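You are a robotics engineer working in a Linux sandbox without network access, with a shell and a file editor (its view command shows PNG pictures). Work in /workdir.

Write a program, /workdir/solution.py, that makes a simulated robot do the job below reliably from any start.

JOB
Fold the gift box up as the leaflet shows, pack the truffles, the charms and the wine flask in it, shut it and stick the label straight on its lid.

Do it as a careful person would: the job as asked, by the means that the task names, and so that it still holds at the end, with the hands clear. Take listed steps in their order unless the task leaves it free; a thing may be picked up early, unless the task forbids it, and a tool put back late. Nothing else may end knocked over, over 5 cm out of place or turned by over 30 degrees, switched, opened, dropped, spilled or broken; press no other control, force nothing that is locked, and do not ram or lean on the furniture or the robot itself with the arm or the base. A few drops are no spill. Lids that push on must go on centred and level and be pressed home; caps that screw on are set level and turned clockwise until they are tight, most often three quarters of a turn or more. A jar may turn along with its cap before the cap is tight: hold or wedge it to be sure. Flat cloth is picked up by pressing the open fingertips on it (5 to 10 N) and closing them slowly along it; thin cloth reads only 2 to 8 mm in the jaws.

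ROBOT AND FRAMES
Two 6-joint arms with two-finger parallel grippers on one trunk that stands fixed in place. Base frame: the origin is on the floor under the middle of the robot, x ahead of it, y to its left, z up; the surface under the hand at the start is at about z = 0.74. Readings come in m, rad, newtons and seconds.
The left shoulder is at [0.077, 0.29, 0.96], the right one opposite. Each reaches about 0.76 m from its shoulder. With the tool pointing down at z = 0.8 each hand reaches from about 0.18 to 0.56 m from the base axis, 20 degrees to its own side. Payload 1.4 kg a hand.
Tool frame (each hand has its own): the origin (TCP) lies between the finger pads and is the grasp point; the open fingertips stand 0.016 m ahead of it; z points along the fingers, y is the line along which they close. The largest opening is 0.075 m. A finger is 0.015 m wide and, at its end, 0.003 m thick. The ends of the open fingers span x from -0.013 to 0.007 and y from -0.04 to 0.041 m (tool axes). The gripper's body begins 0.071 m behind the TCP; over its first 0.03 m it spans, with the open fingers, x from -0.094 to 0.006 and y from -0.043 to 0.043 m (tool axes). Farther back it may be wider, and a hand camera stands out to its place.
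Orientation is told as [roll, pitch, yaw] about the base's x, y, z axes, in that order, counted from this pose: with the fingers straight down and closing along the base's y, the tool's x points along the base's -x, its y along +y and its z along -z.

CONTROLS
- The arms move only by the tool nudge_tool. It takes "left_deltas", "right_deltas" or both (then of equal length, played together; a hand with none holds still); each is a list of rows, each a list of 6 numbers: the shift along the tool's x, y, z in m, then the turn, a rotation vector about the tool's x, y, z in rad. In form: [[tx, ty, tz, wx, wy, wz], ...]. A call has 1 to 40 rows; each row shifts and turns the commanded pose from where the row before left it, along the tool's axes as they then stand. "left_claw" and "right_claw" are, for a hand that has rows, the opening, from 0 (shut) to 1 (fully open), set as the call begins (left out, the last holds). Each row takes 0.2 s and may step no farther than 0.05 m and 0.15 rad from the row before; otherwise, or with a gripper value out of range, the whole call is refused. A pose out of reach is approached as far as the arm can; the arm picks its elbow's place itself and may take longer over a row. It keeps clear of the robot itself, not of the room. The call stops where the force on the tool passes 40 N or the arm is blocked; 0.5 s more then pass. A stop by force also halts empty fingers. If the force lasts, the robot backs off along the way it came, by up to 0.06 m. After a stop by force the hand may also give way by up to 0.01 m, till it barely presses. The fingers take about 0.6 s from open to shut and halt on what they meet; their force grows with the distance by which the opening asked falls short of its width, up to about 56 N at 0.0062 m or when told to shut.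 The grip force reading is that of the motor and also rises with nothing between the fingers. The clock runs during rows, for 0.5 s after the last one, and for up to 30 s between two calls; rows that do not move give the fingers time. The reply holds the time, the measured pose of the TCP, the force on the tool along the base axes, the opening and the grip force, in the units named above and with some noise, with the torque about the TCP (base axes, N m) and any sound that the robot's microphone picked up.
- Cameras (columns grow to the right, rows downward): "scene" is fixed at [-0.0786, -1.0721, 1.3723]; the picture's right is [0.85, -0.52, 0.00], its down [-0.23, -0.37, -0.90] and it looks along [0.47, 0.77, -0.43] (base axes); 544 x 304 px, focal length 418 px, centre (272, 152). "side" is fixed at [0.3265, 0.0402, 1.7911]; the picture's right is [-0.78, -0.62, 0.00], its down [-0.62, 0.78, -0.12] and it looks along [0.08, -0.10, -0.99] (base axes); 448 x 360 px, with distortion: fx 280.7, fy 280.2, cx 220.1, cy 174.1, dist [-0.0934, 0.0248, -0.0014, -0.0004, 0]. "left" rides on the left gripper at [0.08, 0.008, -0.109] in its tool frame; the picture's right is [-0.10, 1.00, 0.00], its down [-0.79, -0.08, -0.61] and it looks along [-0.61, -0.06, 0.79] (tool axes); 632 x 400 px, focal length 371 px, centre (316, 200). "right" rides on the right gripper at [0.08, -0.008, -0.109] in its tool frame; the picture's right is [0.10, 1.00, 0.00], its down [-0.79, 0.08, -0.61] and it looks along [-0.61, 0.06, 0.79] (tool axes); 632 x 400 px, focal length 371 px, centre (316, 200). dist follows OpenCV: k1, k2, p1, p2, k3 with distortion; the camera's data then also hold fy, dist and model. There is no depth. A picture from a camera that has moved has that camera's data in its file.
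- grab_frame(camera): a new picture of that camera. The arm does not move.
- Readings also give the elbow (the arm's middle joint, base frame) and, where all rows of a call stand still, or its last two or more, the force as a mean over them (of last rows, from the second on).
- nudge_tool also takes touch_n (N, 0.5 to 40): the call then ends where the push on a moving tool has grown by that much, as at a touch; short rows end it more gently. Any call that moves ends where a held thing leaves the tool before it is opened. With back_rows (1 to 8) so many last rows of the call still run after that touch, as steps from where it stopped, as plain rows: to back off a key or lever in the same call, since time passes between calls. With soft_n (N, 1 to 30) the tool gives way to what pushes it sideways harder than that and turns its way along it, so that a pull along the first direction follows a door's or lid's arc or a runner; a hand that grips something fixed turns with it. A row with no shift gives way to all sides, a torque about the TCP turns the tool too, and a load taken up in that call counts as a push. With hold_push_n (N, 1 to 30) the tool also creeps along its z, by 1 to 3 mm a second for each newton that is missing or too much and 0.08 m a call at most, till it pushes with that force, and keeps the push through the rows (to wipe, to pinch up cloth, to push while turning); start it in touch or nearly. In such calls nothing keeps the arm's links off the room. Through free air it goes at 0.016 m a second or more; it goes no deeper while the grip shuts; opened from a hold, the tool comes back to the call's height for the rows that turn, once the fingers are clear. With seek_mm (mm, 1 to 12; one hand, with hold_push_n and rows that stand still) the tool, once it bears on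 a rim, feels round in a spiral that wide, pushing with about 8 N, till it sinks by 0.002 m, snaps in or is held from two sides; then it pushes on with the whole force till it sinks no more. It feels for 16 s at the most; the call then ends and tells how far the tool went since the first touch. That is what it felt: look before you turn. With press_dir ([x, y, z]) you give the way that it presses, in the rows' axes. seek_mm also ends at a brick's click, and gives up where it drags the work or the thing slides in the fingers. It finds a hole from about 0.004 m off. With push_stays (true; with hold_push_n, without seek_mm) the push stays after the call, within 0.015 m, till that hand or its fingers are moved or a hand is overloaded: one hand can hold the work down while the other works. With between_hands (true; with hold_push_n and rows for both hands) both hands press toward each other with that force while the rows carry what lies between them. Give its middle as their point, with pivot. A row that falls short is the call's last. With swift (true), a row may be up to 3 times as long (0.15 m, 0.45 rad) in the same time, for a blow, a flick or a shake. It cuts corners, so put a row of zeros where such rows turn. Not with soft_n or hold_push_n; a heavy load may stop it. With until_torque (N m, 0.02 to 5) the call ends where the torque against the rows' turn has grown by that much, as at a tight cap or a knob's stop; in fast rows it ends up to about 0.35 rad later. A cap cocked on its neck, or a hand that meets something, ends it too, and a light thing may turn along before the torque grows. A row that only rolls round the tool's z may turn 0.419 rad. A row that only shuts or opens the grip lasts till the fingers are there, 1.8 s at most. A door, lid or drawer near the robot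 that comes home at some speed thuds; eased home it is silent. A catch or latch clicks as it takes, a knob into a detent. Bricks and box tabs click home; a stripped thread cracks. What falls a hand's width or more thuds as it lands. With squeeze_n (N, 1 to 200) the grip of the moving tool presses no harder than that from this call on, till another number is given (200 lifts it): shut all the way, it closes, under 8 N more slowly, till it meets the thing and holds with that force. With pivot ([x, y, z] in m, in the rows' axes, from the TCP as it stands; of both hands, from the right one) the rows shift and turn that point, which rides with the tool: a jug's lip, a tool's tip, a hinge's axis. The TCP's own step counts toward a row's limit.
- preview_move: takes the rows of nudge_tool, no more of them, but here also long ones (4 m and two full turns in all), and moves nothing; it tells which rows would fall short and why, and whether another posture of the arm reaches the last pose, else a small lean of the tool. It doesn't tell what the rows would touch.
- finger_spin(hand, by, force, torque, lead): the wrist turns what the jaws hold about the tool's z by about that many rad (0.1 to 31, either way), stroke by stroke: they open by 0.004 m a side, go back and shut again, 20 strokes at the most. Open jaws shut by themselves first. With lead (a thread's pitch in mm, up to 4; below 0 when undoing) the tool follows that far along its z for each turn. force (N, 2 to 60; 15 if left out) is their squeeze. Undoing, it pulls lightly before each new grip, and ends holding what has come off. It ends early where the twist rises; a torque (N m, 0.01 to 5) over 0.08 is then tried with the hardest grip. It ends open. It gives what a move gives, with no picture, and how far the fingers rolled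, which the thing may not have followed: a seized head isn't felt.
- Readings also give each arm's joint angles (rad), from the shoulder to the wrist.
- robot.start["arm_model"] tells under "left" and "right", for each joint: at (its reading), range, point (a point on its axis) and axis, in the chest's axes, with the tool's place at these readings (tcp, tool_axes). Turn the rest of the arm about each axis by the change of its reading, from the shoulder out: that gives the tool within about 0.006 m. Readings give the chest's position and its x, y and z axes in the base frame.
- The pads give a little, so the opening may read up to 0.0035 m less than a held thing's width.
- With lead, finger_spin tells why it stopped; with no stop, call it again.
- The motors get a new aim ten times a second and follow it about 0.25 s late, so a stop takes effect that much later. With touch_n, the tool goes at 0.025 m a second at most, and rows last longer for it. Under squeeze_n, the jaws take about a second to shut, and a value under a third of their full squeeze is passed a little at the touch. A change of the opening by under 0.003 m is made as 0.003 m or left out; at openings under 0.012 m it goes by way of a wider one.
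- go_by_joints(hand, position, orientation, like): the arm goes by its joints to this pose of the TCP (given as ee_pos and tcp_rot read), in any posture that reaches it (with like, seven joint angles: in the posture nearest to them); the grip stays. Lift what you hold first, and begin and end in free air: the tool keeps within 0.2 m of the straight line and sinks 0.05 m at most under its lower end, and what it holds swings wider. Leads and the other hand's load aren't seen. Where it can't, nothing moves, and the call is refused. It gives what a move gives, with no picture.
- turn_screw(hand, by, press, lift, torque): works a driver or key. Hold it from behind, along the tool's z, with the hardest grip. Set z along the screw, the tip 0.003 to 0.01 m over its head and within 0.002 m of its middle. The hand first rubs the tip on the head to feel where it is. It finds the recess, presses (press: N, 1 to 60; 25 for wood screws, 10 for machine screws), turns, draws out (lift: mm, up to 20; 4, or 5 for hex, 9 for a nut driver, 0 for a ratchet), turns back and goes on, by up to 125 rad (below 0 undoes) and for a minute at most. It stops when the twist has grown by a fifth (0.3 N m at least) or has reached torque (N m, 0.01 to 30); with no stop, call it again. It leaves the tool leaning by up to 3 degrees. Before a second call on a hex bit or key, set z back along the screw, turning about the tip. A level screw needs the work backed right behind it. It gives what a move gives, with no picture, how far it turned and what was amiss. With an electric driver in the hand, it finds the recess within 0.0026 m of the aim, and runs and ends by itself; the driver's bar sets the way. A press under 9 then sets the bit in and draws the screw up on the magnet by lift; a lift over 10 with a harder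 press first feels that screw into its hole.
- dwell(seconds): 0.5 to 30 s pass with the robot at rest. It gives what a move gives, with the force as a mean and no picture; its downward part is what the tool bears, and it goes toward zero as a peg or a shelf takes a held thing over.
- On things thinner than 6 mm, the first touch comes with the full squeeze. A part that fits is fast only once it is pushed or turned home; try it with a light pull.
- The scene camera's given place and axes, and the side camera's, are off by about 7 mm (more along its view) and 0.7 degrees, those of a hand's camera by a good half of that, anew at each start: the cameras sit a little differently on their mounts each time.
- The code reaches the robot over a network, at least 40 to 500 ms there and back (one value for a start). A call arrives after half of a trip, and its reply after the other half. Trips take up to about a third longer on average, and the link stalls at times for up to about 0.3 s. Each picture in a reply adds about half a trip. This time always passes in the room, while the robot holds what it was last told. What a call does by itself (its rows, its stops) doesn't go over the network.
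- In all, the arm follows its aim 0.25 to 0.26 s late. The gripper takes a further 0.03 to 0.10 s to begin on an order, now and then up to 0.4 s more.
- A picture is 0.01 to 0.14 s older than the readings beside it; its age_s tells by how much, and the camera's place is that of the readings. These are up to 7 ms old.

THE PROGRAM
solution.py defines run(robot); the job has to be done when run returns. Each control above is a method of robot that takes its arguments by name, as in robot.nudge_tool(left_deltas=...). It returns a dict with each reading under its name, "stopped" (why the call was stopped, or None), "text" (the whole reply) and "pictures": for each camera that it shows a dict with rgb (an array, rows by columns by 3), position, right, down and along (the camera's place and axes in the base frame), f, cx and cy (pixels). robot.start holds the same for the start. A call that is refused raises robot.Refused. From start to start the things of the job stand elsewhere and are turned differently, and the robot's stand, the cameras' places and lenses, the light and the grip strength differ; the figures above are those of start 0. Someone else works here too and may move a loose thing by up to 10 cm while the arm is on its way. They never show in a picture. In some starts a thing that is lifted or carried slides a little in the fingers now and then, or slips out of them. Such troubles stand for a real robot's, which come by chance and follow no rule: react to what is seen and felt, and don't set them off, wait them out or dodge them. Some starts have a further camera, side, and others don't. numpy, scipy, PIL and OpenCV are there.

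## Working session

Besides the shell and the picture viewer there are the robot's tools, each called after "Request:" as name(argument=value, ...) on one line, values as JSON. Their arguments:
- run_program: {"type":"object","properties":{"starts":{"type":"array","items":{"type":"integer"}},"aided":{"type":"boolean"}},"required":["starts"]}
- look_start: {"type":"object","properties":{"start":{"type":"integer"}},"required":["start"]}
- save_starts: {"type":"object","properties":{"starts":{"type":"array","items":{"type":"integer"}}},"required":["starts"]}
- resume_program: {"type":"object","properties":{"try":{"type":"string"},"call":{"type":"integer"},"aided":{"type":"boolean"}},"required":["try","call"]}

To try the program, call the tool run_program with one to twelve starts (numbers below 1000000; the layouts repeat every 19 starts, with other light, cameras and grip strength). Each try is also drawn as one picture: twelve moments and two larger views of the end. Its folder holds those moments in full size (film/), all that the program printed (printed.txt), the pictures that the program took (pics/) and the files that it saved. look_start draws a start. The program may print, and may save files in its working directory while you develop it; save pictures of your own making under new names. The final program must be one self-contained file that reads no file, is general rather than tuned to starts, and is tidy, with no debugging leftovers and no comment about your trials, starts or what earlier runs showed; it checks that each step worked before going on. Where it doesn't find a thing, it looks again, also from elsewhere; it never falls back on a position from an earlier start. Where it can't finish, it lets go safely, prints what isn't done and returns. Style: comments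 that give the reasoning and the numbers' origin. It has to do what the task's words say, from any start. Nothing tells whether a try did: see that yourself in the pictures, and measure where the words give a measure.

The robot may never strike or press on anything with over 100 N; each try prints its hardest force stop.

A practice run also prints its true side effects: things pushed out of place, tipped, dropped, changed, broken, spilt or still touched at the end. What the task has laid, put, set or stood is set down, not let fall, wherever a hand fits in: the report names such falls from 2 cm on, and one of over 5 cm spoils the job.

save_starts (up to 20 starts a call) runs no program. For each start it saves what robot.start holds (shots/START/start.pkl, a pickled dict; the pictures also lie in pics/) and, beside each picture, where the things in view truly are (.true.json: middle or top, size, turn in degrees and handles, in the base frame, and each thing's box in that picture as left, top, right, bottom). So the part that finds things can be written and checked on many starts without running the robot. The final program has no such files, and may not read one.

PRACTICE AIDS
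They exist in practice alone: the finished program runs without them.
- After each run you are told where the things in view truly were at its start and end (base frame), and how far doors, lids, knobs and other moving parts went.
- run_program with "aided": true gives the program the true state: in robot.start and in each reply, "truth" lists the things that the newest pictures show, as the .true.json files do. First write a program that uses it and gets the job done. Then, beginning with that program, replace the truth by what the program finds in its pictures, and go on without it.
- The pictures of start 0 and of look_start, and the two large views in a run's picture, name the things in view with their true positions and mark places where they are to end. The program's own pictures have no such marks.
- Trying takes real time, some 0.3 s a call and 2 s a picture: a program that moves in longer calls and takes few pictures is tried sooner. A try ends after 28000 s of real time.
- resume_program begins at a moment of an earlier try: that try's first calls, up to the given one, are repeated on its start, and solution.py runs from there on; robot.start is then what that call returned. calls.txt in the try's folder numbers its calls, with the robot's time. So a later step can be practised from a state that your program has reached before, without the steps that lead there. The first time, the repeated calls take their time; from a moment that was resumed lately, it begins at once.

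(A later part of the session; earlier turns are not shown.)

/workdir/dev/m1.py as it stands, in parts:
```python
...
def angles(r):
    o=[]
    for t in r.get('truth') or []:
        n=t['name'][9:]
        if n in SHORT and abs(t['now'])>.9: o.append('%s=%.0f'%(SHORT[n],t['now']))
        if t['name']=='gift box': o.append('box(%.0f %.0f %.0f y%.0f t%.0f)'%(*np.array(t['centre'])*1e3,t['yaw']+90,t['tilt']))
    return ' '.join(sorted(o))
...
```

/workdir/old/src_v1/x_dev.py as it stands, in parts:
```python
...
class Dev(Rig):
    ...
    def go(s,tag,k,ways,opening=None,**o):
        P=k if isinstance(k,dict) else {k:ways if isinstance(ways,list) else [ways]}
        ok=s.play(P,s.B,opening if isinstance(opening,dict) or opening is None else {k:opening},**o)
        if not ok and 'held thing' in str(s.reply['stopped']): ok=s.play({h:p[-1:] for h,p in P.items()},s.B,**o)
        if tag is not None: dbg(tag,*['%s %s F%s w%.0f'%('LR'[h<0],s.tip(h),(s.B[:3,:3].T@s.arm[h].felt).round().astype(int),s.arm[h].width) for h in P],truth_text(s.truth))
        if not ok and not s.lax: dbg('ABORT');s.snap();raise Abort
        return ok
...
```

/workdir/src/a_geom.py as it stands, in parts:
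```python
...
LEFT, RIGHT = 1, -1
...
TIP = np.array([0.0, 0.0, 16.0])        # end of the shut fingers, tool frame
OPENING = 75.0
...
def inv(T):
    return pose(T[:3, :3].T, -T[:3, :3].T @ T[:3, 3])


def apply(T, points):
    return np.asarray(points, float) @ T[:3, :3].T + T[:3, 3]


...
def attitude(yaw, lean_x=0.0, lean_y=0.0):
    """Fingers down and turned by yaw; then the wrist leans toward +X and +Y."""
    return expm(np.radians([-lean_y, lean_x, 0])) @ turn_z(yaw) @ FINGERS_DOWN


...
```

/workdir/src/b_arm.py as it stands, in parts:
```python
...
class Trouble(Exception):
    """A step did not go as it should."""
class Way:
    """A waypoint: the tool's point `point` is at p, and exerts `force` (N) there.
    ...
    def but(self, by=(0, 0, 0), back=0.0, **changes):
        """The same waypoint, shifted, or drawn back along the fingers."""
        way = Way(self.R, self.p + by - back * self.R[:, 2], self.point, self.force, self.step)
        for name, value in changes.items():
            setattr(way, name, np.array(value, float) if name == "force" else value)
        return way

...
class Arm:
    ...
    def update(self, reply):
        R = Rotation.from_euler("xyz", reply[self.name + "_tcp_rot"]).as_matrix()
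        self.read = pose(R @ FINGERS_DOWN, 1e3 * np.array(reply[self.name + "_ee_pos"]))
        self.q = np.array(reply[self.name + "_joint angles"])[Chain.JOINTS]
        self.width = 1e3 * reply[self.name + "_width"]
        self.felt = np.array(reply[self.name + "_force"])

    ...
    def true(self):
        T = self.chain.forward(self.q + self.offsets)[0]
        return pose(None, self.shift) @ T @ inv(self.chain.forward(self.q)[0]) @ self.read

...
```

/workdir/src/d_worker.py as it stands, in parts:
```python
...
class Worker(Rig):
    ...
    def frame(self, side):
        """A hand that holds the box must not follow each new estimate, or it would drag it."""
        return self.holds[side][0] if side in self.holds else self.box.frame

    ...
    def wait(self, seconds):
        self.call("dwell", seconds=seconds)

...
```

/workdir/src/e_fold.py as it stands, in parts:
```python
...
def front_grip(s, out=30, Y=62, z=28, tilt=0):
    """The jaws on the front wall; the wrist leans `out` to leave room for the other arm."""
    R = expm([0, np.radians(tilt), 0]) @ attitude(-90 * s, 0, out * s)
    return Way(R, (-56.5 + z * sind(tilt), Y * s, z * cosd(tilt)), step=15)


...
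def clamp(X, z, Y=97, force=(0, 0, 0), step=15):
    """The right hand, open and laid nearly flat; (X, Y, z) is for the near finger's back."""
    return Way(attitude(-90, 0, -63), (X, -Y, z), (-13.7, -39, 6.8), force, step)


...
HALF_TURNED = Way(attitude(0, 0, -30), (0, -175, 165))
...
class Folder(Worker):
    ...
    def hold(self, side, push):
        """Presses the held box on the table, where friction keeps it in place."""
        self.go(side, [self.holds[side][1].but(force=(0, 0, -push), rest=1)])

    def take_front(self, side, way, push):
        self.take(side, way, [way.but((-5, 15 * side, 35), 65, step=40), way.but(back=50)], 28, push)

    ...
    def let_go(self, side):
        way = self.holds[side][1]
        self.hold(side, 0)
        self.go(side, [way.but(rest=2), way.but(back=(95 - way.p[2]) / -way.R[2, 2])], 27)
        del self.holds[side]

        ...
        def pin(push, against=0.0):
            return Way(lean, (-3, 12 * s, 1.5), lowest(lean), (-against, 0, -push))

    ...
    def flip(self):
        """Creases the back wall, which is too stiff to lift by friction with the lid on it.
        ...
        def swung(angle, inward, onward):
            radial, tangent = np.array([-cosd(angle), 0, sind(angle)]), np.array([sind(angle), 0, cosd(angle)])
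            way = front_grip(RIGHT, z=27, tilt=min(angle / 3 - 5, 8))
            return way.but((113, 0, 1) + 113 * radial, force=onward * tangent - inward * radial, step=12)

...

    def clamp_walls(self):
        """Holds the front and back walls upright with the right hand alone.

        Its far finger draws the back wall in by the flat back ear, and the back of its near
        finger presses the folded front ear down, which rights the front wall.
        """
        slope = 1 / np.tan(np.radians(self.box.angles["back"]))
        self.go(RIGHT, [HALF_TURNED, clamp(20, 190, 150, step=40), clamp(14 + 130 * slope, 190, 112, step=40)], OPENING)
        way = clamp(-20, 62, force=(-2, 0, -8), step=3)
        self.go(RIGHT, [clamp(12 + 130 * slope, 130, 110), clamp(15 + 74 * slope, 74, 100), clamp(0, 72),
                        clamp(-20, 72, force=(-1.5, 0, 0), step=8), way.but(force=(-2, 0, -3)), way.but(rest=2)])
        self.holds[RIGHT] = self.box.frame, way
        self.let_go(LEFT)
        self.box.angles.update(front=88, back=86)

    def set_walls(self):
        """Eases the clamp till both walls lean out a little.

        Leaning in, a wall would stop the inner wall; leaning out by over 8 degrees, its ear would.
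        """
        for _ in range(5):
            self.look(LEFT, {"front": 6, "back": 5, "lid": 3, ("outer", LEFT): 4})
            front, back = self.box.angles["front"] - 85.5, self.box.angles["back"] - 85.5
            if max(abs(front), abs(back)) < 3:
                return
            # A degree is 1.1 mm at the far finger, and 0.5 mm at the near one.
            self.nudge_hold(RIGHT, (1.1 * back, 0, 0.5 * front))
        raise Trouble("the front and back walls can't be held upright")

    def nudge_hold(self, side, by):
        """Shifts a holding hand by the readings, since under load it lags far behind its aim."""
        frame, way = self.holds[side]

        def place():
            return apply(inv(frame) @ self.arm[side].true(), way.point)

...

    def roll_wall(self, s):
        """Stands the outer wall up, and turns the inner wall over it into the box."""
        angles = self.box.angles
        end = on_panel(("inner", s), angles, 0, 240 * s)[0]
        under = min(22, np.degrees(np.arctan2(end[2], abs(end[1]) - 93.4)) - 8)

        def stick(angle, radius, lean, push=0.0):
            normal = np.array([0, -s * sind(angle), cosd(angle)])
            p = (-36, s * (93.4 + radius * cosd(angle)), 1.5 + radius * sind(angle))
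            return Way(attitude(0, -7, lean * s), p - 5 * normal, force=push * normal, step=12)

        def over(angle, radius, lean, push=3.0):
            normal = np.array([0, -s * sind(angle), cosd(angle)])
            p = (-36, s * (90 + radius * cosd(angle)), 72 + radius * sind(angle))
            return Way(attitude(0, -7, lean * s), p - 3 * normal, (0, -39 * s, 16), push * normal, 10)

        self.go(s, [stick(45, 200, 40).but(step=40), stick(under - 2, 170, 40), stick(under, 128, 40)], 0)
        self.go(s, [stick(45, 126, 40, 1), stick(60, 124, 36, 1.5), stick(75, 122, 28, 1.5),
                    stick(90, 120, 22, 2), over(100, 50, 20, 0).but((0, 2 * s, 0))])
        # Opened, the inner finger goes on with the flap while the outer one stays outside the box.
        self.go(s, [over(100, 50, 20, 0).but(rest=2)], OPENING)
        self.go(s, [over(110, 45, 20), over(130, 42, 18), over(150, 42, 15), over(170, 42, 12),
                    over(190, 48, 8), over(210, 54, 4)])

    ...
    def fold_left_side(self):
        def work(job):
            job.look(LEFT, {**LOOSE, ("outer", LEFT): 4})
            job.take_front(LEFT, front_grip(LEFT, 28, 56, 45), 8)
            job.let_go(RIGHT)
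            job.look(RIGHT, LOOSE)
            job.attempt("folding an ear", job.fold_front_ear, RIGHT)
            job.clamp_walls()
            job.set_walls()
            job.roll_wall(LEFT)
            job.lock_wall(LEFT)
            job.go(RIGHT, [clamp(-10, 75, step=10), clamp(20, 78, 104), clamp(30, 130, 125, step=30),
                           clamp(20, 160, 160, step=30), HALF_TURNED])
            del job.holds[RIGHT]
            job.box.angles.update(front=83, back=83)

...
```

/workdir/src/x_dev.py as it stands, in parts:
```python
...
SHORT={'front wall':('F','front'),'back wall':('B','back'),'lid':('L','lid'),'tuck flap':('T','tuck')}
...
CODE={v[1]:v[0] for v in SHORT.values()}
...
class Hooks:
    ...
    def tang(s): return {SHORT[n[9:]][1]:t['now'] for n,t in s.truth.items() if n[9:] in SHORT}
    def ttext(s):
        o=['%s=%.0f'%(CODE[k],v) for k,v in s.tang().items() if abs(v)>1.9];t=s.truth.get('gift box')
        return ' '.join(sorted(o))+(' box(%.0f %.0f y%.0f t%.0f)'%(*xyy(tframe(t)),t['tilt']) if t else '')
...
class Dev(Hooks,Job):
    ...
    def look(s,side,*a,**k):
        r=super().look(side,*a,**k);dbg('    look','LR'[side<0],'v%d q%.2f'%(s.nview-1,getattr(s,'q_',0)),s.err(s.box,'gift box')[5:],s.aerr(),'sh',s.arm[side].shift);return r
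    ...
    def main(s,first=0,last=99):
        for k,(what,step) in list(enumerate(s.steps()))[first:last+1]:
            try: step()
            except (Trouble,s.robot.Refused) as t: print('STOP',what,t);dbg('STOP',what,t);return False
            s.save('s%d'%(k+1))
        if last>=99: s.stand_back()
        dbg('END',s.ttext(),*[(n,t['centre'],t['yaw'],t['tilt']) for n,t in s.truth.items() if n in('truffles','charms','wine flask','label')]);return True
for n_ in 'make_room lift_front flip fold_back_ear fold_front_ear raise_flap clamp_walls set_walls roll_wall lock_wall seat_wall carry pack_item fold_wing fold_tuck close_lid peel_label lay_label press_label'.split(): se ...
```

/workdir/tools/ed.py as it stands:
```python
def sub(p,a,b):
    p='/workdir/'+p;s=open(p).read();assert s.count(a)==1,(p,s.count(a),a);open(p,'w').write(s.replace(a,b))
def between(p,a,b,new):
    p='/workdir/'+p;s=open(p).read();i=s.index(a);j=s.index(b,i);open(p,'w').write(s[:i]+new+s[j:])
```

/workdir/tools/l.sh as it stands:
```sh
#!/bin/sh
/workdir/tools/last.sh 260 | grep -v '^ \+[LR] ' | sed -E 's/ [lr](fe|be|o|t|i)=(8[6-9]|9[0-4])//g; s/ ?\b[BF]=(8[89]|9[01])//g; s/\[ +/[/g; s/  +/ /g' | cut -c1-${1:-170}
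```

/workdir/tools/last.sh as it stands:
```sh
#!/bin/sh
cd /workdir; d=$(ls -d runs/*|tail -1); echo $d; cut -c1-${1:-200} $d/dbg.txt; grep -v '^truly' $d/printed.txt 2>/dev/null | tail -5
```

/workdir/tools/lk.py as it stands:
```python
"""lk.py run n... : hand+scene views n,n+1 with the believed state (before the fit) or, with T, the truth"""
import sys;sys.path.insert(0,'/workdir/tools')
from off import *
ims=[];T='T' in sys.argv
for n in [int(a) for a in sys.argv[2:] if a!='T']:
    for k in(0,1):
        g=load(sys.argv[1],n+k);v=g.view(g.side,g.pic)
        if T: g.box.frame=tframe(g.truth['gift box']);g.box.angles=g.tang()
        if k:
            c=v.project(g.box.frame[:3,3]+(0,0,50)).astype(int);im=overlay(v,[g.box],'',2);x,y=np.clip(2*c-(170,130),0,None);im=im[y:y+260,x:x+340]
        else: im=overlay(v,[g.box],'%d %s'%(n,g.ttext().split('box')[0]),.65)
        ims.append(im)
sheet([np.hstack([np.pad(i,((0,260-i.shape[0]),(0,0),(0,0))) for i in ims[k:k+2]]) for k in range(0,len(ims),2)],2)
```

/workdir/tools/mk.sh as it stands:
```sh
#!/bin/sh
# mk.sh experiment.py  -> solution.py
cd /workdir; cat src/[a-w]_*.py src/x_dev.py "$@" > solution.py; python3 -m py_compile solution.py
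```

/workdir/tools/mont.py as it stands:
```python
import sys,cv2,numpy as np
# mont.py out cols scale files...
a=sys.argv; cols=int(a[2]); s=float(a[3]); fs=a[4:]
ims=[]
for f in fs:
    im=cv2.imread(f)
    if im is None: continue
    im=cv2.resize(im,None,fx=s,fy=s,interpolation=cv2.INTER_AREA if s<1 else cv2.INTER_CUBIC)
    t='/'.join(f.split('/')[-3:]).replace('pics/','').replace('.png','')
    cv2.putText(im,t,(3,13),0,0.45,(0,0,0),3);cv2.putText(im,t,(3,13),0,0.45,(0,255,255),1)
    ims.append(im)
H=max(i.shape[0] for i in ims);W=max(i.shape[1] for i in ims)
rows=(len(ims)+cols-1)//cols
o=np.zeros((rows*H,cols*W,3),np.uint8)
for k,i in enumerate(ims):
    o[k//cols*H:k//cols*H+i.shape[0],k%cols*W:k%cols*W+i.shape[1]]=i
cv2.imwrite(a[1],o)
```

Request:
resume_program(try="084_start7", call=35, aided=true)

```text
start 7: the program ran to its end; ended at 384 s after 141 calls; force stops 1, the hardest at 40 N; side effects: gift box back is still touched; gift box left side is still touched; gift box left inner is still touched; picture: runs/085_start7/film.png
truly, at the start (base frame, m): gift box middle [0.383, 0.024, 0.741], turned -70.0 degrees; truffles middle [0.388, 0.352, 0.753], turned 74.0 degrees; gift box inside top [0.387, 0.026, 0.743], turned -70.0 degrees; charms middle [0.47, 0.328, 0.753], turned 74.0 degrees; wine flask middle [0.307, 0.376, 0.755], turned 164.0 degrees; label middle [0.395, -0.358, 0.815], turned -105.0 degrees; gift box left inner wall middle [0.313, 0.218, 0.741], turned to 0.0 degrees (shut 90.0, open 0.0); gift box left wall top middle [0.326, 0.182, 0.741], turned to 0.0 degrees (shut 90.0, open 0.0); gift box left outer wall middle [0.339, 0.146, 0.741], turned to -0.0 degrees (shut 90.0, open 0.0); gift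 box front wall middle [0.297, -0.007, 0.741], turned to 0.0 degrees (shut 90.0, open 0.0); gift box right front ear middle [0.338, -0.115, 0.741], turned to -0.0 degrees (shut 90.0, open 0.0); gift box left back ear middle [0.429, 0.164, 0.741], turned to 0.0 degrees (shut 90.0, open 0.0); gift box left front ear middle [0.259, 0.101, 0.741], turned to -0.0 degrees (shut 90.0, open 0.0); gift tray middle [0.388, 0.352, 0.746], turned 74.0 degrees; gift box right outer wall middle [0.428, -0.097, 0.741], turned to -0.0 degrees (shut 90.0, open 0.0); gift box left lid wing middle [0.517, 0.189, 0.741], turned to 0.0 degrees (shut 90.0, open 0.0)
truly, at the end (base frame, m): gift box middle [0.345, 0.0, 0.741], turned -87.0 degrees; truffles middle [0.388, 0.352, 0.753], turned 74.0 degrees; gift box inside top [0.349, 0.001, 0.743], turned -87.0 degrees; wine flask middle [0.307, 0.376, 0.755], turned 164.0 degrees; label middle [0.395, -0.358, 0.815], turned -105.0 degrees; gift box left front ear middle [0.289, 0.087, 0.784], turned to 89.9 degrees (shut 90.0, open 0.0); gift box left inner wall middle [0.341, 0.075, 0.786], turned to 112.7 degrees (shut 90.0, open 0.0); gift box left outer wall middle [0.34, 0.094, 0.777], turned to 89.7 degrees (shut 90.0, open 0.0); gift box left wall top middle [0.34, 0.092, 0.815], turned to 42.7 degrees (shut 90.0, open 0.0); gift box right back ear middle [0.41, -0.111, 0.776], turned to 0.3 degrees (shut 90.0, open 0.0); gift box left back ear middle [0.374, 0.092, 0.778], turned to 89.5 degrees (shut 90.0, open 0.0); gift box right lid wing middle [0.419, -0.104, 0.867], turned to 1.0 degrees (shut 90.0, open 0.0); gift box right outer wall middle [0.352, -0.128, 0.742], turned to 0.2 degrees (shut 90.0, open 0.0); gift box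 right front ear middle [0.299, -0.096, 0.783], turned to 82.3 degrees (shut 90.0, open 0.0); gift box front wall middle [0.271, -0.004, 0.772], turned to 60.8 degrees (shut 90.0, open 0.0); gift box right wall top middle [0.354, -0.167, 0.742], turned to 0.8 degrees (shut 90.0, open 0.0)
truly, parts that move: gift box left inner wall turns from 90 (shut) to 0 (open) degrees: 0 at the start, 0 to 125.1 on the way, 112.7 at the end; gift box left wall top turns from 90 (shut) to 0 (open) degrees: 0 at the start, 0 to 63.6 on the way, 42.7 at the end; gift box left outer wall turns from 90 (shut) to 0 (open) degrees: -0 at the start, -0.8 to 90.5 on the way, 89.7 at the end; gift box front wall turns from 90 (shut) to 0 (open) degrees: 0 at the start, -52.1 to 91.6 on the way, 60.8 at the end; gift box right front ear turns from 90 (shut) to 0 (open) degrees: -0 at the start, -0 to 145.2 on the way, 82.3 at the end; gift box left back ear turns from 90 (shut) to 0 (open) degrees: 0 at the start, 0 to 130.4 on the way, 89.5 at the end; gift box left front ear turns from 90 (shut) to 0 (open) degrees: -0 at the start, -0.8 to 144.3 on the way, 89.9 at the end; gift box right outer wall turns from 90 (shut) to 0 (open) degrees: -0 at the start, -4.1 to 2.5 on the way, 0.2 at the end
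STOP folding the left side wall stopped in row 7 (left hand): the force on the tool passed its limit at 40 N (the readings are from after the stop); the commanded pose is now the measured one
```

```bash
cd /workdir; tools/l.sh 150
```

```text
runs/085_start7
 look R v22 q0.97 e(-2.6 -2.0 y0.0) sh [-0.2 -0.3 0.9]
77 c39 make_room R | box(383 24 y20 t0)
 look L v24 q0.91 e(-2.5 -3.0 y0.4) sh [0.1 -0.7 -0.7]
108 c35 lift_front | F=71 box(384 25 y20 t0)
116 c57 carry R | F=82 box(324 -17 y0 t1)
 look L v26 q1.00 e(-2.5 0.6 y-0.1) sh [-0.4 1.6 -1.0]
 look L v28 q1.00 e(-2.2 1.3 y-0.6) sh [-1.5 2.9 -2.6]
159 c63 flip TROUBLE the crease has not stayed bent | B=33 box(315 -21 y0 t0)
 look L v30 q0.99 e(-1.0 0.6 y-0.6) L-11 sh [-1.1 2.5 -3.0]
199 c80 flip | B=66 L=10 box(314 -20 y0 t0)
SAVED s2 call 94 t=199
206 c94 carry R | B=66 L=10 box(324 -13 y1 t0)
 look L v32 q0.98 e(-1.2 -0.3 y-1.0) F-3 L-12 sh [-2.5 2.8 -1.2]
 c99 L [83 128 19]>[83 129 20] F[0 0 2] w0 | B=66 L=10 box(324 -13 y1 t0)
 c100 L [30 65 30]>[34 64 34] F[-1 1 0] w0 | B=68 lbe=130 box(324 -13 y1 t0)
 c102 L [10 176 98]>[9 176 97] F[1 -1 -1] w0 | B=68 lbe=74 box(324 -13 y1 t0)
 c103 L [-30 150 145]>[-31 150 145] F[1 0 0] w74 | B=68 lbe=74 box(324 -13 y1 t0)
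 look L v34 q0.97 e(-1.8 -0.6 y-0.9) F-3 sh [-2.8 5.2 -0.6]
233 c98 fold_back_ear L | B=68 lbe=74 box(324 -13 y1 t0)
 look L v36 q0.99 e(-1.3 0.2 y-0.3) F-3 sh [-1.5 5.5 -1.1]
250 c105 fold_front_ear L | B=68 lbe=74 lfe=82 box(327 -14 y-1 t0)
 look L v38 q0.99 e(-1.9 1.5 y-0.7) lo-40 lbe-8 lfe-9 sh [-0.1 3.2 -2.9]
275 c112 raise_flap L | B=68 lbe=84 lfe=84 lo=78 box(332 -15 y0 t0)
SAVED s3 call 121 t=275
280 c121 carry R | B=68 lbe=84 lo=78 box(341 -2 y3 t0)
 look L v40 q0.98 e(-3.0 0.5 y0.1) lo-41 F-3 lbe-8 lfe-11 sh [-3.0 4.4 -2.0]
 look R v42 q0.97 e(-2.5 0.9 y0.0) lfe-10 sh [-2.2 0.3 0.1]
 look R v44 q0.98 e(-2.4 0.9 y-0.6) rfe-5 lfe-9 sh [-0.5 -0.2 -1.2]
314 c133 fold_front_ear R | B=69 lbe=74 lfe=85 lo=38 rfe=83 box(344 0 y5 t0)
 c141 R [61 -112 190]>[60 -113 188] F[-4 0 1] w75 | B=69 lbe=74 lfe=85 lo=38 rfe=83 box(344 0 y5 t0)
 c142 R [-20 -97 62]>[-21 -98 57] F[1 0 10] w75 | B=69 lbe=84 lfe=84 lo=32 rfe=83 box(344 0 y4 t0)
 c143 L [-56 56 45]>[-57 56 46] F[0 1 1] w2 | B=69 lbe=84 lfe=84 lo=32 rfe=83 box(344 0 y4 t0)
 c144 L [-56 83 95]>[-57 82 96] F[1 0 -2] w27 | lbe=84 lfe=84 lo=32 rfe=83 box(344 0 y4 t0)
330 c140 clamp_walls | lbe=84 lfe=84 lo=32 rfe=83 box(344 0 y4 t0)
 c145 L [-30 150 145]>[-31 150 146] F[0 0 -1] w75 | lbe=84 lfe=84 lo=32 rfe=83 box(344 0 y4 t0)
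 look L v46 q0.97 e(-2.8 -1.4 y0.1) rfe-5 lbe-8 lfe-9 sh [-0.4 4.1 -0.7]
 c148 R [-16 -97 65]>[-20 -99 57] F[0 0 6] w75 | lbe=84 lfe=84 lo=32 rfe=83 box(344 0 y4 t0)
 c149 R [-13 -97 68]>[-18 -99 57] F[-1 0 5] w75 | F=92 lbe=84 lfe=84 lo=32 rfe=82 box(344 0 y4 t0)
 c150 R [-12 -97 72]>[-16 -100 56] F[0 0 4] w75 | B=87 F=92 lbe=84 lfe=84 lo=32 rfe=81 box(344 0 y4 t0)
 c151 R [-13 -97 76]>[-16 -102 57] F[1 1 2] w75 | B=87 F=92 lbe=84 lfe=84 lo=32 rfe=80 box(344 0 y4 t0)
 c152 R [-14 -97 79]>[-16 -103 58] F[2 -1 1] w75 | B=86 F=92 lbe=84 lfe=84 lo=32 rfe=79 box(344 -1 y4 t0)
 c153 R [-15 -97 82]>[-18 -103 59] F[2 -1 -1] w75 | B=87 F=92 lbe=84 lfe=84 lo=32 rfe=79 box(344 -1 y3 t0)
 c154 L [-30 150 145]>[-31 149 147] F[1 0 0] w75 | B=87 F=92 lbe=84 lfe=84 lo=32 rfe=79 box(344 -1 y3 t0)
 look L v48 q0.98 e(-3.2 -1.6 y0.2) F-9 lbe-8 lfe-9 sh [0.1 3.8 -0.9]
344 c144 set_walls | B=87 F=92 lbe=84 lfe=84 lo=32 rfe=79 box(344 -1 y3 t0)
 c157 L [-36 214 45]>[-37 213 46] F[0 0 2] w0 | B=87 F=92 lbe=84 lfe=82 lo=32 rfe=79 box(344 -1 y3 t0)
 c158 L [-36 86 122]>[-37 87 122] F[1 -1 1] w0 | B=87 F=92 lbe=84 li=3 lo=75 lt=4 rfe=79 box(343 -1 y4 t0)
 c159 L [-36 84 122]>[-38 87 121] F[-2 2 -1] w74 | B=87 F=92 lbe=84 li=4 lt=4 rfe=82 ro=2 box(342 -1 y4 t2)
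 c160 L [-36 42 48]>[-38 47 46] F[0 1 3] w75 | B=86 F=92 li=81 lt=64 rfe=96 box(342 -16 y4 t0)
358 c156 roll_wall L | B=86 F=92 li=81 lt=64 rfe=96 box(342 -16 y4 t0)
 c161 L [-26 68 38]>[-29 68 40] F[-1 2 1] w55 | B=86 F=75 li=76 lt=56 rfe=83 box(342 -3 y2 t0)
 c162 L [-26 75 38]>[-27 73 39] F[0 0 0] w39 | B=84 F=75 lt=51 rfe=83 box(343 -5 y1 t0)
 c163 L [-26 83 38]>[-27 78 39] F[3 -3 -1] w27 | B=84 F=75 li=108 lt=46 rfe=83 box(343 -6 y1 t0)
 c164 L [-26 88 38]>[-29 88 39] F[1 -3 1] w9 | B=84 F=75 li=125 lt=52 rfe=83 box(343 -3 y2 t0)
 c165 L [-26 90 38]>[-28 89 39] F[0 -1 1] w11 | B=84 F=75 li=123 lt=52 rfe=83 box(343 -2 y2 t0)
 c166 L [-26 90 10]>[-29 90 8] F[-2 -1 17] w11 | B=84 F=76 li=123 lt=54 rfe=83 box(343 -2 y2 t0)
 c167 L [-26 90 10]>[-29 90 11] F[2 -2 0] w8 | B=84 F=77 li=124 lt=56 rfe=83 box(343 -1 y2 t0)
 c168 L [-26 90 38]>[-30 91 39] F[2 -2 -2] w31 | B=84 F=77 li=120 lt=38 rfe=82 ro=2 box(340 11 y1 t6)
 c169 L [-26 68 38]>[-30 73 39] F[3 -1 -1] w53 | B=84 F=58 li=98 lt=35 rfe=82 box(344 5 y3 t1)
 !! stopped in row 2 (left hand): the held thing left the tool; the commanded pose is now the measured one
 !! stopped in row 1 (left hand): the held thing left the tool; the commanded pose is now the measured one
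 c172 L [-26 75 38]>[-31 79 39] F[-3 4 2] w39 | B=84 F=59 li=109 lt=33 rfe=82 box(344 3 y4 t0)
 c173 L [-26 83 38]>[-30 82 40] F[-2 4 3] w29 | B=84 F=59 li=114 lt=36 rfe=82 box(346 2 y3 t0)
 c174 L [-26 88 38]>[-29 84 40] F[1 0 4] w25 | B=84 F=60 li=116 lt=39 rfe=82 box(346 1 y3 t0)
 c175 L [-26 90 38]>[-28 84 40] F[0 -1 8] w27 | B=84 F=60 li=111 lt=40 rfe=82 box(346 1 y3 t0)
 !! stopped in row 7 (left hand): the force on the tool passed its limit at 40 N (the readings are from after the stop); the commanded pose is now the
 c176 L [-30 81 25]>[-30 81 25] F[1 -1 10] w30 | B=84 F=61 li=113 lt=43 rfe=82 box(345 0 y3 t0)
384 c160 lock_wall L TROUBLE stopped in row 7 (left hand): the force on the tool passed its limit at 40 N (the readings are from after the stop); the 
STOP folding the left side wall stopped in row 7 (left hand): the force on the tool passed its limit at 40 N (the readings are from after the stop); t
STOP folding the left side wall stopped in row 7 (left hand): the force on the tool passed its limit at 40 N (the readings are from after the stop); t
```

```bash
cd /workdir; ls runs/085_start7 | grep -v pkl; sed -n 60,84p runs/085_start7/calls.txt | cut -c1-150; ls runs/085_start7/film; python3 tools/lk.py 085 26 48 T
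```

```text
calls.txt
dbg.txt
film
film.png
pics
printed.txt
solution.py
60 116.6 s nudge_tool
61 120.3 s nudge_tool
62 120.5 s grab_frame
63 120.8 s grab_frame
64 123.3 s nudge_tool
65 124.9 s nudge_tool
66 126.0 s nudge_tool
67 131.6 s nudge_tool
68 133.0 s nudge_tool
69 134.7 s nudge_tool
70 136.4 s nudge_tool
71 139.3 s nudge_tool
72 141.7 s nudge_tool
73 147.4 s dwell
74 153.9 s nudge_tool
75 155.2 s nudge_tool
76 158.9 s nudge_tool
77 159.1 s grab_frame
78 159.4 s grab_frame
79 162.0 s nudge_tool
80 163.1 s nudge_tool
81 165.6 s nudge_tool
82 167.3 s nudge_tool
83 168.4 s nudge_tool
84 174.0 s nudge_tool
00_0s.png
01_31s.png
02_62s.png
03_83s.png
04_109s.png
05_132s.png
06_168s.png
07_209s.png
08_251s.png
09_297s.png
10_333s.png
11_384s.png
```

View /workdir/v/a.png

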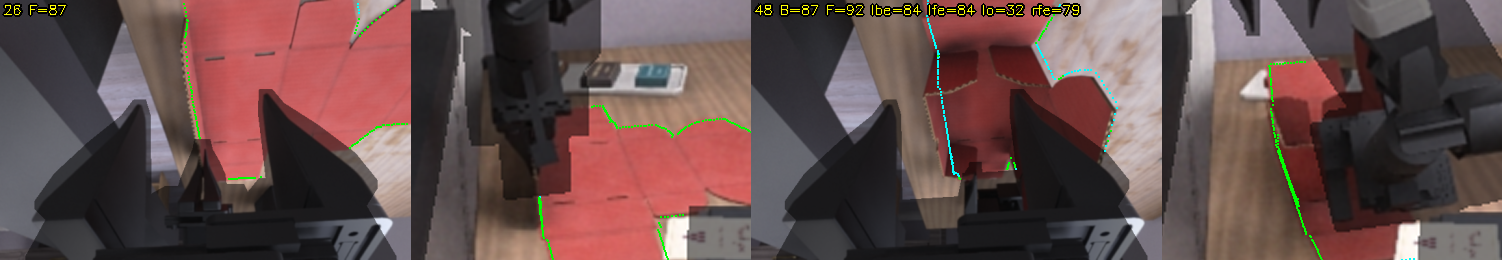

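```bash
cd /workdir; python3 tools/mont.py v/a.png 2 0.9 runs/085_start7/film/05_132s.png runs/085_start7/film/06_168s.png; PYTHONPATH=tools python3 - <<'E'
from ed import *
sub('src/x_dev.py',"""o=['%s=%.0f'%(CODE[k],v) for k,v in s.tang().items() if abs(v)>1.9]""","""old={SHORT[n[9:]][1] for n,t in s.truth.items() if n[9:] in SHORT and (t['seen'] or 0)<s.now-.01};o=['%s%s%.0f'%(CODE[k],'=~'[k in old],v) for k,v in s.tang().items() if abs(v)>1.9]""")
between('src/e_fold.py','    def clamp_walls(self):','    def roll_wall','''    def clamp_walls(self):
        """Holds the front and back walls nearly upright with the right hand alone.

        Its far finger draws the back wall in by the flat back ear. The back of its near finger
        lands on the folded front ear, and friction then keeps the front wall as the left hand
        has set it. Leaning in, a wall would stop the inner wall; leaning out by over 10 degrees,
        its ear would.
        """
        X, tilt = -16, -7
        if RIGHT not in self.holds:
            slope = 1 / np.tan(np.radians(self.box.angles["back"]))
            self.go(RIGHT, [HALF_TURNED, clamp(20, 190, 150, step=40),
                            clamp(14 + 130 * slope, 190, 112, step=40)], OPENING)
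            self.go(RIGHT, [clamp(12 + 130 * slope, 130, 110), clamp(15 + 74 * slope, 75, 100), clamp(0, 75)])
        for _ in range(4):
            if LEFT not in self.holds:
                self.take_front(LEFT, front_grip(LEFT, 28, 56, 45, self.box.angles["front"] - 90), 8)
            if RIGHT in self.holds:
                self.go(RIGHT, [self.holds.pop(RIGHT)[1].but(), clamp(X + 6, 75, step=6)])
            self.holds[LEFT] = self.holds[LEFT][0], front_grip(LEFT, 28, 56, 45, tilt)
            self.hold(LEFT, 8)
            way = clamp(X, 63, force=(-2, 0, -9), step=3)
            self.go(RIGHT, [clamp(X, 75, force=(-1.5, 0, 0), step=6).but(rest=2), way.but(force=(-2, 0, -3)),
                            way.but(rest=2)])
            self.holds[RIGHT] = self.box.frame, way
            self.let_go(LEFT)
            self.box.angles.update(front=86, back=86)
            self.look(LEFT, {"front": 6, "back": 5, "lid": 3, ("outer", LEFT): 4})
            front, back = self.box.angles["front"] - 86, self.box.angles["back"] - 86
            if abs(front) < 3.5 and abs(back) < 3.5:
                return
            X, tilt = X + 1.1 * back, tilt - front      # a degree is 1.1 mm at the far finger
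        raise Trouble("the front and back walls can't be held upright")

''')
sub('src/e_fold.py','''            job.set_walls()
''','')
sub('src/x_dev.py','clamp_walls set_walls','clamp_walls')
E
cat > dev/j3.py <<'E'

def run(robot):
    g=robot.g=Dev(robot,'085_start7/c63',63);g.watch=('flip',);g.split=('flip',)
    g.flip()
E
tools/mk.sh dev/j3.py
```

```text
(no output)
```

View /workdir/v/a.png

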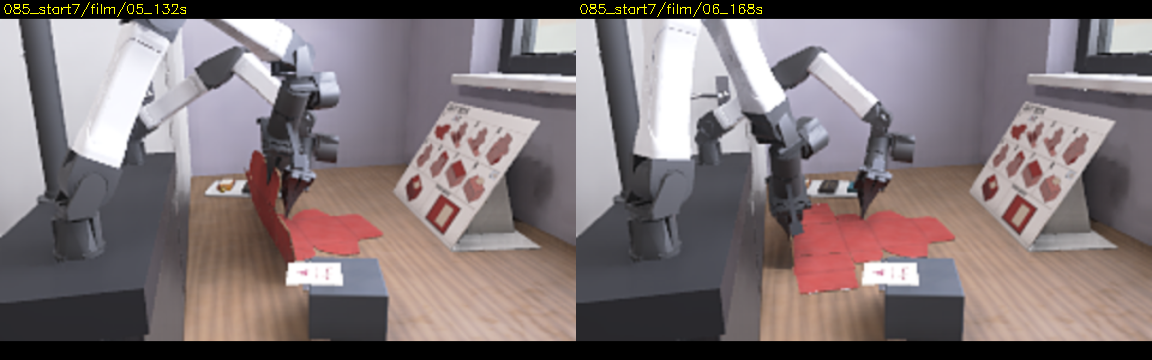

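Request:
resume_program(try="085_start7", call=63, aided=true)

```text
start 7: the program crashed; ended at 186 s after 53 calls; force stops 0; side effects: gift box front is still touched; picture: runs/086_start7/film.png
truly, at the start (base frame, m): gift box middle [0.383, 0.024, 0.741], turned -70.0 degrees; truffles middle [0.388, 0.352, 0.753], turned 74.0 degrees; gift box inside top [0.387, 0.026, 0.743], turned -70.0 degrees; charms middle [0.47, 0.328, 0.753], turned 74.0 degrees; wine flask middle [0.307, 0.376, 0.755], turned 164.0 degrees; label middle [0.395, -0.358, 0.815], turned -105.0 degrees; gift box left inner wall middle [0.313, 0.218, 0.741], turned to 0.0 degrees (shut 90.0, open 0.0); gift box left wall top middle [0.326, 0.182, 0.741], turned to 0.0 degrees (shut 90.0, open 0.0); gift box left outer wall middle [0.339, 0.146, 0.741], turned to -0.0 degrees (shut 90.0, open 0.0); gift box front wall middle [0.297, -0.007, 0.741], turned to 0.0 degrees (shut 90.0, open 0.0); gift box right front ear middle [0.338, -0.115, 0.741], turned to -0.0 degrees (shut 90.0, open 0.0); gift box left back ear middle [0.429, 0.164, 0.741], turned to 0.0 degrees (shut 90.0, open 0.0); gift box left front ear middle [0.259, 0.101, 0.741], turned to -0.0 degrees (shut 90.0, open 0.0); gift tray middle [0.388, 0.352, 0.746], turned 74.0 degrees; gift box right outer wall middle [0.428, -0.097, 0.741], turned to -0.0 degrees (shut 90.0, open 0.0); gift box left lid wing middle [0.517, 0.189, 0.741], turned to 0.0 degrees (shut 90.0, open 0.0)
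truly, at the end (base frame, m): gift box middle [0.316, -0.02, 0.741], turned -90.0 degrees; truffles middle [0.388, 0.352, 0.753], turned 74.0 degrees; gift box inside top [0.32, -0.02, 0.743], turned -90.0 degrees; charms middle [0.47, 0.328, 0.753], turned 74.0 degrees; wine flask middle [0.307, 0.376, 0.755], turned 164.0 degrees; label middle [0.395, -0.358, 0.815], turned -105.0 degrees; gift box right front ear middle [0.258, -0.135, 0.776], turned to 0.0 degrees (shut 90.0, open 0.0); gift box front wall middle [0.259, -0.02, 0.777], turned to 88.6 degrees (shut 90.0, open 0.0); gift box right outer wall middle [0.315, -0.149, 0.742], turned to 0.3 degrees (shut 90.0, open 0.0); gift box right wall top middle [0.315, -0.188, 0.742], turned to -0.0 degrees (shut 90.0, open 0.0); gift box left front ear middle [0.259, 0.096, 0.776], turned to -0.7 degrees (shut 90.0, open 0.0); gift box right back ear middle [0.399, -0.135, 0.762], turned to 0.2 degrees (shut 90.0, open 0.0); gift box right inner wall middle [0.315, -0.226, 0.742], turned to -0.0 degrees (shut 90.0, open 0.0); gift box left wall top middle [0.317, 0.148, 0.742], turned to -0.0 degrees (shut 90.0, open 0.0); gift box back wall middle [0.401, -0.02, 0.763], turned to 36.1 degrees (shut 90.0, open 0.0); gift box left outer wall middle [0.317, 0.109, 0.742], turned to 0.5 degrees (shut 90.0, open 0.0)
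truly, parts that move: gift box left inner wall turns from 90 (shut) to 0 (open) degrees: 0 at the start, 0 to 0 on the way, -0 at the end; gift box left wall top turns from 90 (shut) to 0 (open) degrees: 0 at the start, 0 to 0 on the way, -0 at the end; gift box left outer wall turns from 90 (shut) to 0 (open) degrees: -0 at the start, -0 to 2.4 on the way, 0.5 at the end; gift box front wall turns from 90 (shut) to 0 (open) degrees: 0 at the start, 0 to 88.6 on the way, 88.6 at the end; gift box right front ear turns from 90 (shut) to 0 (open) degrees: -0 at the start, -0 to -0 on the way, 0 at the end; gift box left back ear turns from 90 (shut) to 0 (open) degrees: 0 at the start, 0 to 1.4 on the way, 1.4 at the end; gift box left front ear turns from 90 (shut) to 0 (open) degrees: -0 at the start, -0.7 to -0 on the way, -0.7 at the end; gift box right outer wall turns from 90 (shut) to 0 (open) degrees: -0 at the start, -0 to 0.4 on the way, 0.3 at the end
Traceback (most recent call last):
  File "solution.py", line 1939, in run
    g.flip()
    ~~~~~~^^
  File "solution.py", line 1875, in f
    try: r=getattr(super(Dev,s),name)(*a,**k)
           ~~~~~~~~~~~~~~~~~~~~~~~~~~^^^^^^^^
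  File "solution.py", line 1284, in flip
    self.check(LEFT, "back", 62, 45, LOOSE)
    ~~~~~~~~~~^^^^^^^^^^^^^^^^^^^^^^^^^^^^^
  File "solution.py", line 1114, in check
    raise Trouble("the crease has not stayed bent")
<run_path>.Trouble: the crease has not stayed bent
```

```bash
cd /workdir; tools/l.sh 130 | awk 'NR<8 || NR%2==0'
```

```text
runs/086_start7
 c64 L [117 130 92]>[117 131 92] F[-6 1 0] w0 | box(320 -18 y0 t0)
 c65 L [112 82 16]>[113 83 17] F[-1 1 1] w0 | box(320 -18 y0 t0)
 c66 L [112 82 6]>[113 83 7] F[-2 0 1] w0 | box(320 -18 y0 t0)
 c67 L [112 82 2]>[114 87 -1] F[-2 0 11] w0 | box(320 -18 y0 t0)
 c68 L [112 82 2]>[113 87 -3] F[2 0 23] w0 | F=87 box(320 -18 y0 t0)
 c69 R [-57 -62 40]>[-51 -59 42] F[-1 -1 -3] w2 | B=6 F=79 box(321 -18 y0 t6)
 c70 R [-55 -62 51]>[-47 -60 53] F[-2 0 -2] w2 | B=11 F=75 box(321 -18 y0 t12)
 c72 R [-45 -62 74]>[-35 -63 74] F[-5 -2 -3] w2 | B=21 F=68 box(326 -20 y1 t22)
 c74 R [-32 -62 94]>[-21 -64 93] F[-7 -2 0] w2 | B=32 F=61 box(332 -21 y2 t33)
 c76 R [-15 -62 112]>[-3 -66 111] F[-8 -3 3] w2 | B=44 F=50 box(341 -22 y3 t45)
 c78 R [4 -62 126]>[16 -66 124] F[-9 -5 4] w2 | B=55 F=40 lo=2 box(350 -22 y3 t55)
 c80 R [25 -62 135]>[36 -67 133] F[-8 -6 7] w2 | B=67 F=29 lo=2 box(360 -22 y3 t67)
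 c82 R [48 -62 140]>[55 -67 137] F[-7 -2 12] w2 | B=77 F=19 lo=2 box(370 -22 y3 t77)
 c84 R [72 -62 140]>[65 -68 137] F[-6 0 18] w2 | B=82 F=18 lo=2 box(374 -22 y3 t82)
 c86 R [84 -62 138]>[67 -68 137] F[-7 0 20] w2 | B=82 F=20 lo=2 box(374 -22 y3 t82)
 c88 R [113 -62 128]>[54 -69 131] F[-9 4 17] w2 | B=72 F=42 box(364 -23 y3 t72)
 c90 L [130 270 190]>[130 270 190] F[4 0 0] w0 | B=43 F=56 lo~2 box(449 -30 y1 t44)
 c92 R [127 -62 119]>[104 -72 107] F[-5 -1 2] w2 | B=39 F=64 lo~2 box(452 -30 y1 t39)
 c94 R [130 -62 117]>[108 -71 107] F[-4 -1 2] w2 | B=40 F=63 lo~2 box(456 -29 y1 t40)
 c96 R [147 -62 100]>[125 -68 93] F[1 1 2] w2 | B=43 F=70 lo~2 box(477 -25 y0 t33)
 c99 R [133 -62 114]>[119 -65 112] F[2 0 0] w2 | B=48 F=56 lo~2 box(467 -25 y-1 t45)
 c101 R [99 -62 134]>[89 -66 131] F[5 2 0] w2 | B=48 F=49 lo~2 box(433 -26 y0 t51)
 c103 R [60 -62 141]>[56 -66 136] F[5 0 0] w2 | B=47 F=47 lo~2 box(400 -26 y-1 t52)
 c105 R [22 -62 134]>[23 -65 130] F[2 0 0] w2 | B=47 F=47 lo~2 box(368 -26 y0 t51)
 c107 R [-12 -62 114]>[-14 -63 113] F[2 1 2] w2 | B=47 F=51 box(334 -22 y-1 t47)
 c109 R [-39 -62 84]>[-40 -62 84] F[2 1 0] w2 | B=36 F=66 box(321 -21 y0 t29)
 c111 R [-56 -62 48]>[-56 -62 48] F[0 0 3] w2 | B=36 F=78 box(314 -21 y0 t10)
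 c113 R [-57 -62 28]>[-55 -63 28] F[-3 -3 16] w2 | B=36 box(316 -20 y0 t0)
 look L v28 q1.00 e(-2.1 1.3 y-0.6) sh [-1.3 2.8 -2.5]
 self.check(LEFT, "back", 62, 45, LOOSE)
 File "solution.py", line 1114, in check
<run_path>.Trouble: the crease has not stayed bent
```

```bash
cd /workdir; PYTHONPATH=tools python3 - <<'E'
from ed import *
between('src/e_fold.py','        # The two creases take 6 N at the front wall.','        self.wait(5)','''        # The two creases take 5 N at the front wall. The inward force keeps the hinge on the table.
        self.go(RIGHT, [swung(angle, min(angle / 7, 10), min(3 + angle / 16, 8.5)) for angle in range(6, 103, 6)])
        for onward in (8.5, 11, 13.5, 16):
            self.go(RIGHT, [swung(102, 10, onward).but(rest=3)])
            if apply(inv(self.frame(RIGHT)) @ self.arm[RIGHT].true(), TIP)[0] > swung(102, 0, 0).p[0]:
                break
        # From here on the floor presses the crease on the table, and the pin is in its way.
        self.go(RIGHT, [swung(105, 14, 7)])
        self.go(LEFT, [pin.but((38, 58, 70)), Way(attitude(-45, -10, 20), (130, 270, 190), pin.point)])
        self.go(RIGHT, [swung(angle, 14 - (angle - 110) / 5, 5) for angle in range(110, 147, 6)])
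''')
E
cat > dev/j3.py <<'E'

def run(robot):
    g=robot.g=Dev(robot,'084_start7/s1',35);g.watch=('flip','clamp_walls','roll_wall','lock_wall')
    g.main(1)
E
tools/mk.sh dev/j3.py
```

```text
(no output)
```

Request:
resume_program(try="084_start7", call=35, aided=true)

```text
start 7: the program ran to its end; ended at 348 s after 130 calls; force stops 0; side effects: gift box right dust is still touched; gift box right front ear is still touched; picture: runs/087_start7/film.png
truly, at the start (base frame, m): gift box middle [0.383, 0.024, 0.741], turned -70.0 degrees; truffles middle [0.388, 0.352, 0.753], turned 74.0 degrees; gift box inside top [0.387, 0.026, 0.743], turned -70.0 degrees; charms middle [0.47, 0.328, 0.753], turned 74.0 degrees; wine flask middle [0.307, 0.376, 0.755], turned 164.0 degrees; label middle [0.395, -0.358, 0.815], turned -105.0 degrees; gift box left inner wall middle [0.313, 0.218, 0.741], turned to 0.0 degrees (shut 90.0, open 0.0); gift box left wall top middle [0.326, 0.182, 0.741], turned to 0.0 degrees (shut 90.0, open 0.0); gift box left outer wall middle [0.339, 0.146, 0.741], turned to -0.0 degrees (shut 90.0, open 0.0); gift box front wall middle [0.297, -0.007, 0.741], turned to 0.0 degrees (shut 90.0, open 0.0); gift box right front ear middle [0.338, -0.115, 0.741], turned to -0.0 degrees (shut 90.0, open 0.0); gift box left back ear middle [0.429, 0.164, 0.741], turned to 0.0 degrees (shut 90.0, open 0.0); gift box left front ear middle [0.259, 0.101, 0.741], turned to -0.0 degrees (shut 90.0, open 0.0); gift tray middle [0.388, 0.352, 0.746], turned 74.0 degrees; gift box right outer wall middle [0.428, -0.097, 0.741], turned to -0.0 degrees (shut 90.0, open 0.0); gift box left lid wing middle [0.517, 0.189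, 0.741], turned to 0.0 degrees (shut 90.0, open 0.0)
truly, at the end (base frame, m): gift box middle [0.285, 0.0, 0.745], turned -82.0 degrees; truffles middle [0.388, 0.352, 0.753], turned 74.0 degrees; gift box inside top [0.289, 0.0, 0.747], turned -82.0 degrees; charms middle [0.47, 0.328, 0.753], turned 74.0 degrees; wine flask middle [0.307, 0.376, 0.755], turned 164.0 degrees; label middle [0.395, -0.358, 0.815], turned -105.0 degrees; gift box right back ear middle [0.359, -0.108, 0.775], turned to 1.5 degrees (shut 90.0, open 0.0); gift box right lid wing middle [0.367, -0.104, 0.866], turned to 1.2 degrees (shut 90.0, open 0.0); gift box right front ear middle [0.266, -0.104, 0.775], turned to 68.8 degrees (shut 90.0, open 0.0); gift box left lid wing middle [0.339, 0.111, 0.875], turned to 0.8 degrees (shut 90.0, open 0.0); gift box right outer wall middle [0.302, -0.128, 0.742], turned to 2.5 degrees (shut 90.0, open 0.0); gift box right wall top middle [0.307, -0.167, 0.742], turned to 0.2 degrees (shut 90.0, open 0.0); gift box back wall middle [0.344, 0.006, 0.781], turned to 84.4 degrees (shut 90.0, open 0.0); gift box lid middle [0.354, 0.003, 0.871], turned to -0.0 degrees (shut 90.0, open 0.0); gift box left back ear middle [0.308, 0.101, 0.786], turned to 69.4 degrees (shut 90.0, open 0.0); gift box left inner wall middle [0.258, 0.2, 0.78], turned to 1.2 degrees (shut 90.0, open 0.0)
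truly, parts that move: gift box left inner wall turns from 90 (shut) to 0 (open) degrees: 0 at the start, 0 to 7.1 on the way, 1.2 at the end; gift box left wall top turns from 90 (shut) to 0 (open) degrees: 0 at the start, 0 to 7.7 on the way, 3.4 at the end; gift box left outer wall turns from 90 (shut) to 0 (open) degrees: -0 at the start, -0.4 to 76.7 on the way, 11.6 at the end; gift box front wall turns from 90 (shut) to 0 (open) degrees: 0 at the start, -53.4 to 92.2 on the way, 91.4 at the end; gift box right front ear turns from 90 (shut) to 0 (open) degrees: -0 at the start, -0 to 145.7 on the way, 68.8 at the end; gift box left back ear turns from 90 (shut) to 0 (open) degrees: 0 at the start, 0 to 128.4 on the way, 69.4 at the end; gift box left front ear turns from 90 (shut) to 0 (open) degrees: -0 at the start, -0 to 145.2 on the way, 82.9 at the end; gift box right outer wall turns from 90 (shut) to 0 (open) degrees: -0 at the start, -3.9 to 2.5 on the way, 2.5 at the end
STOP folding the left side wall the front and back walls can't be held upright
```

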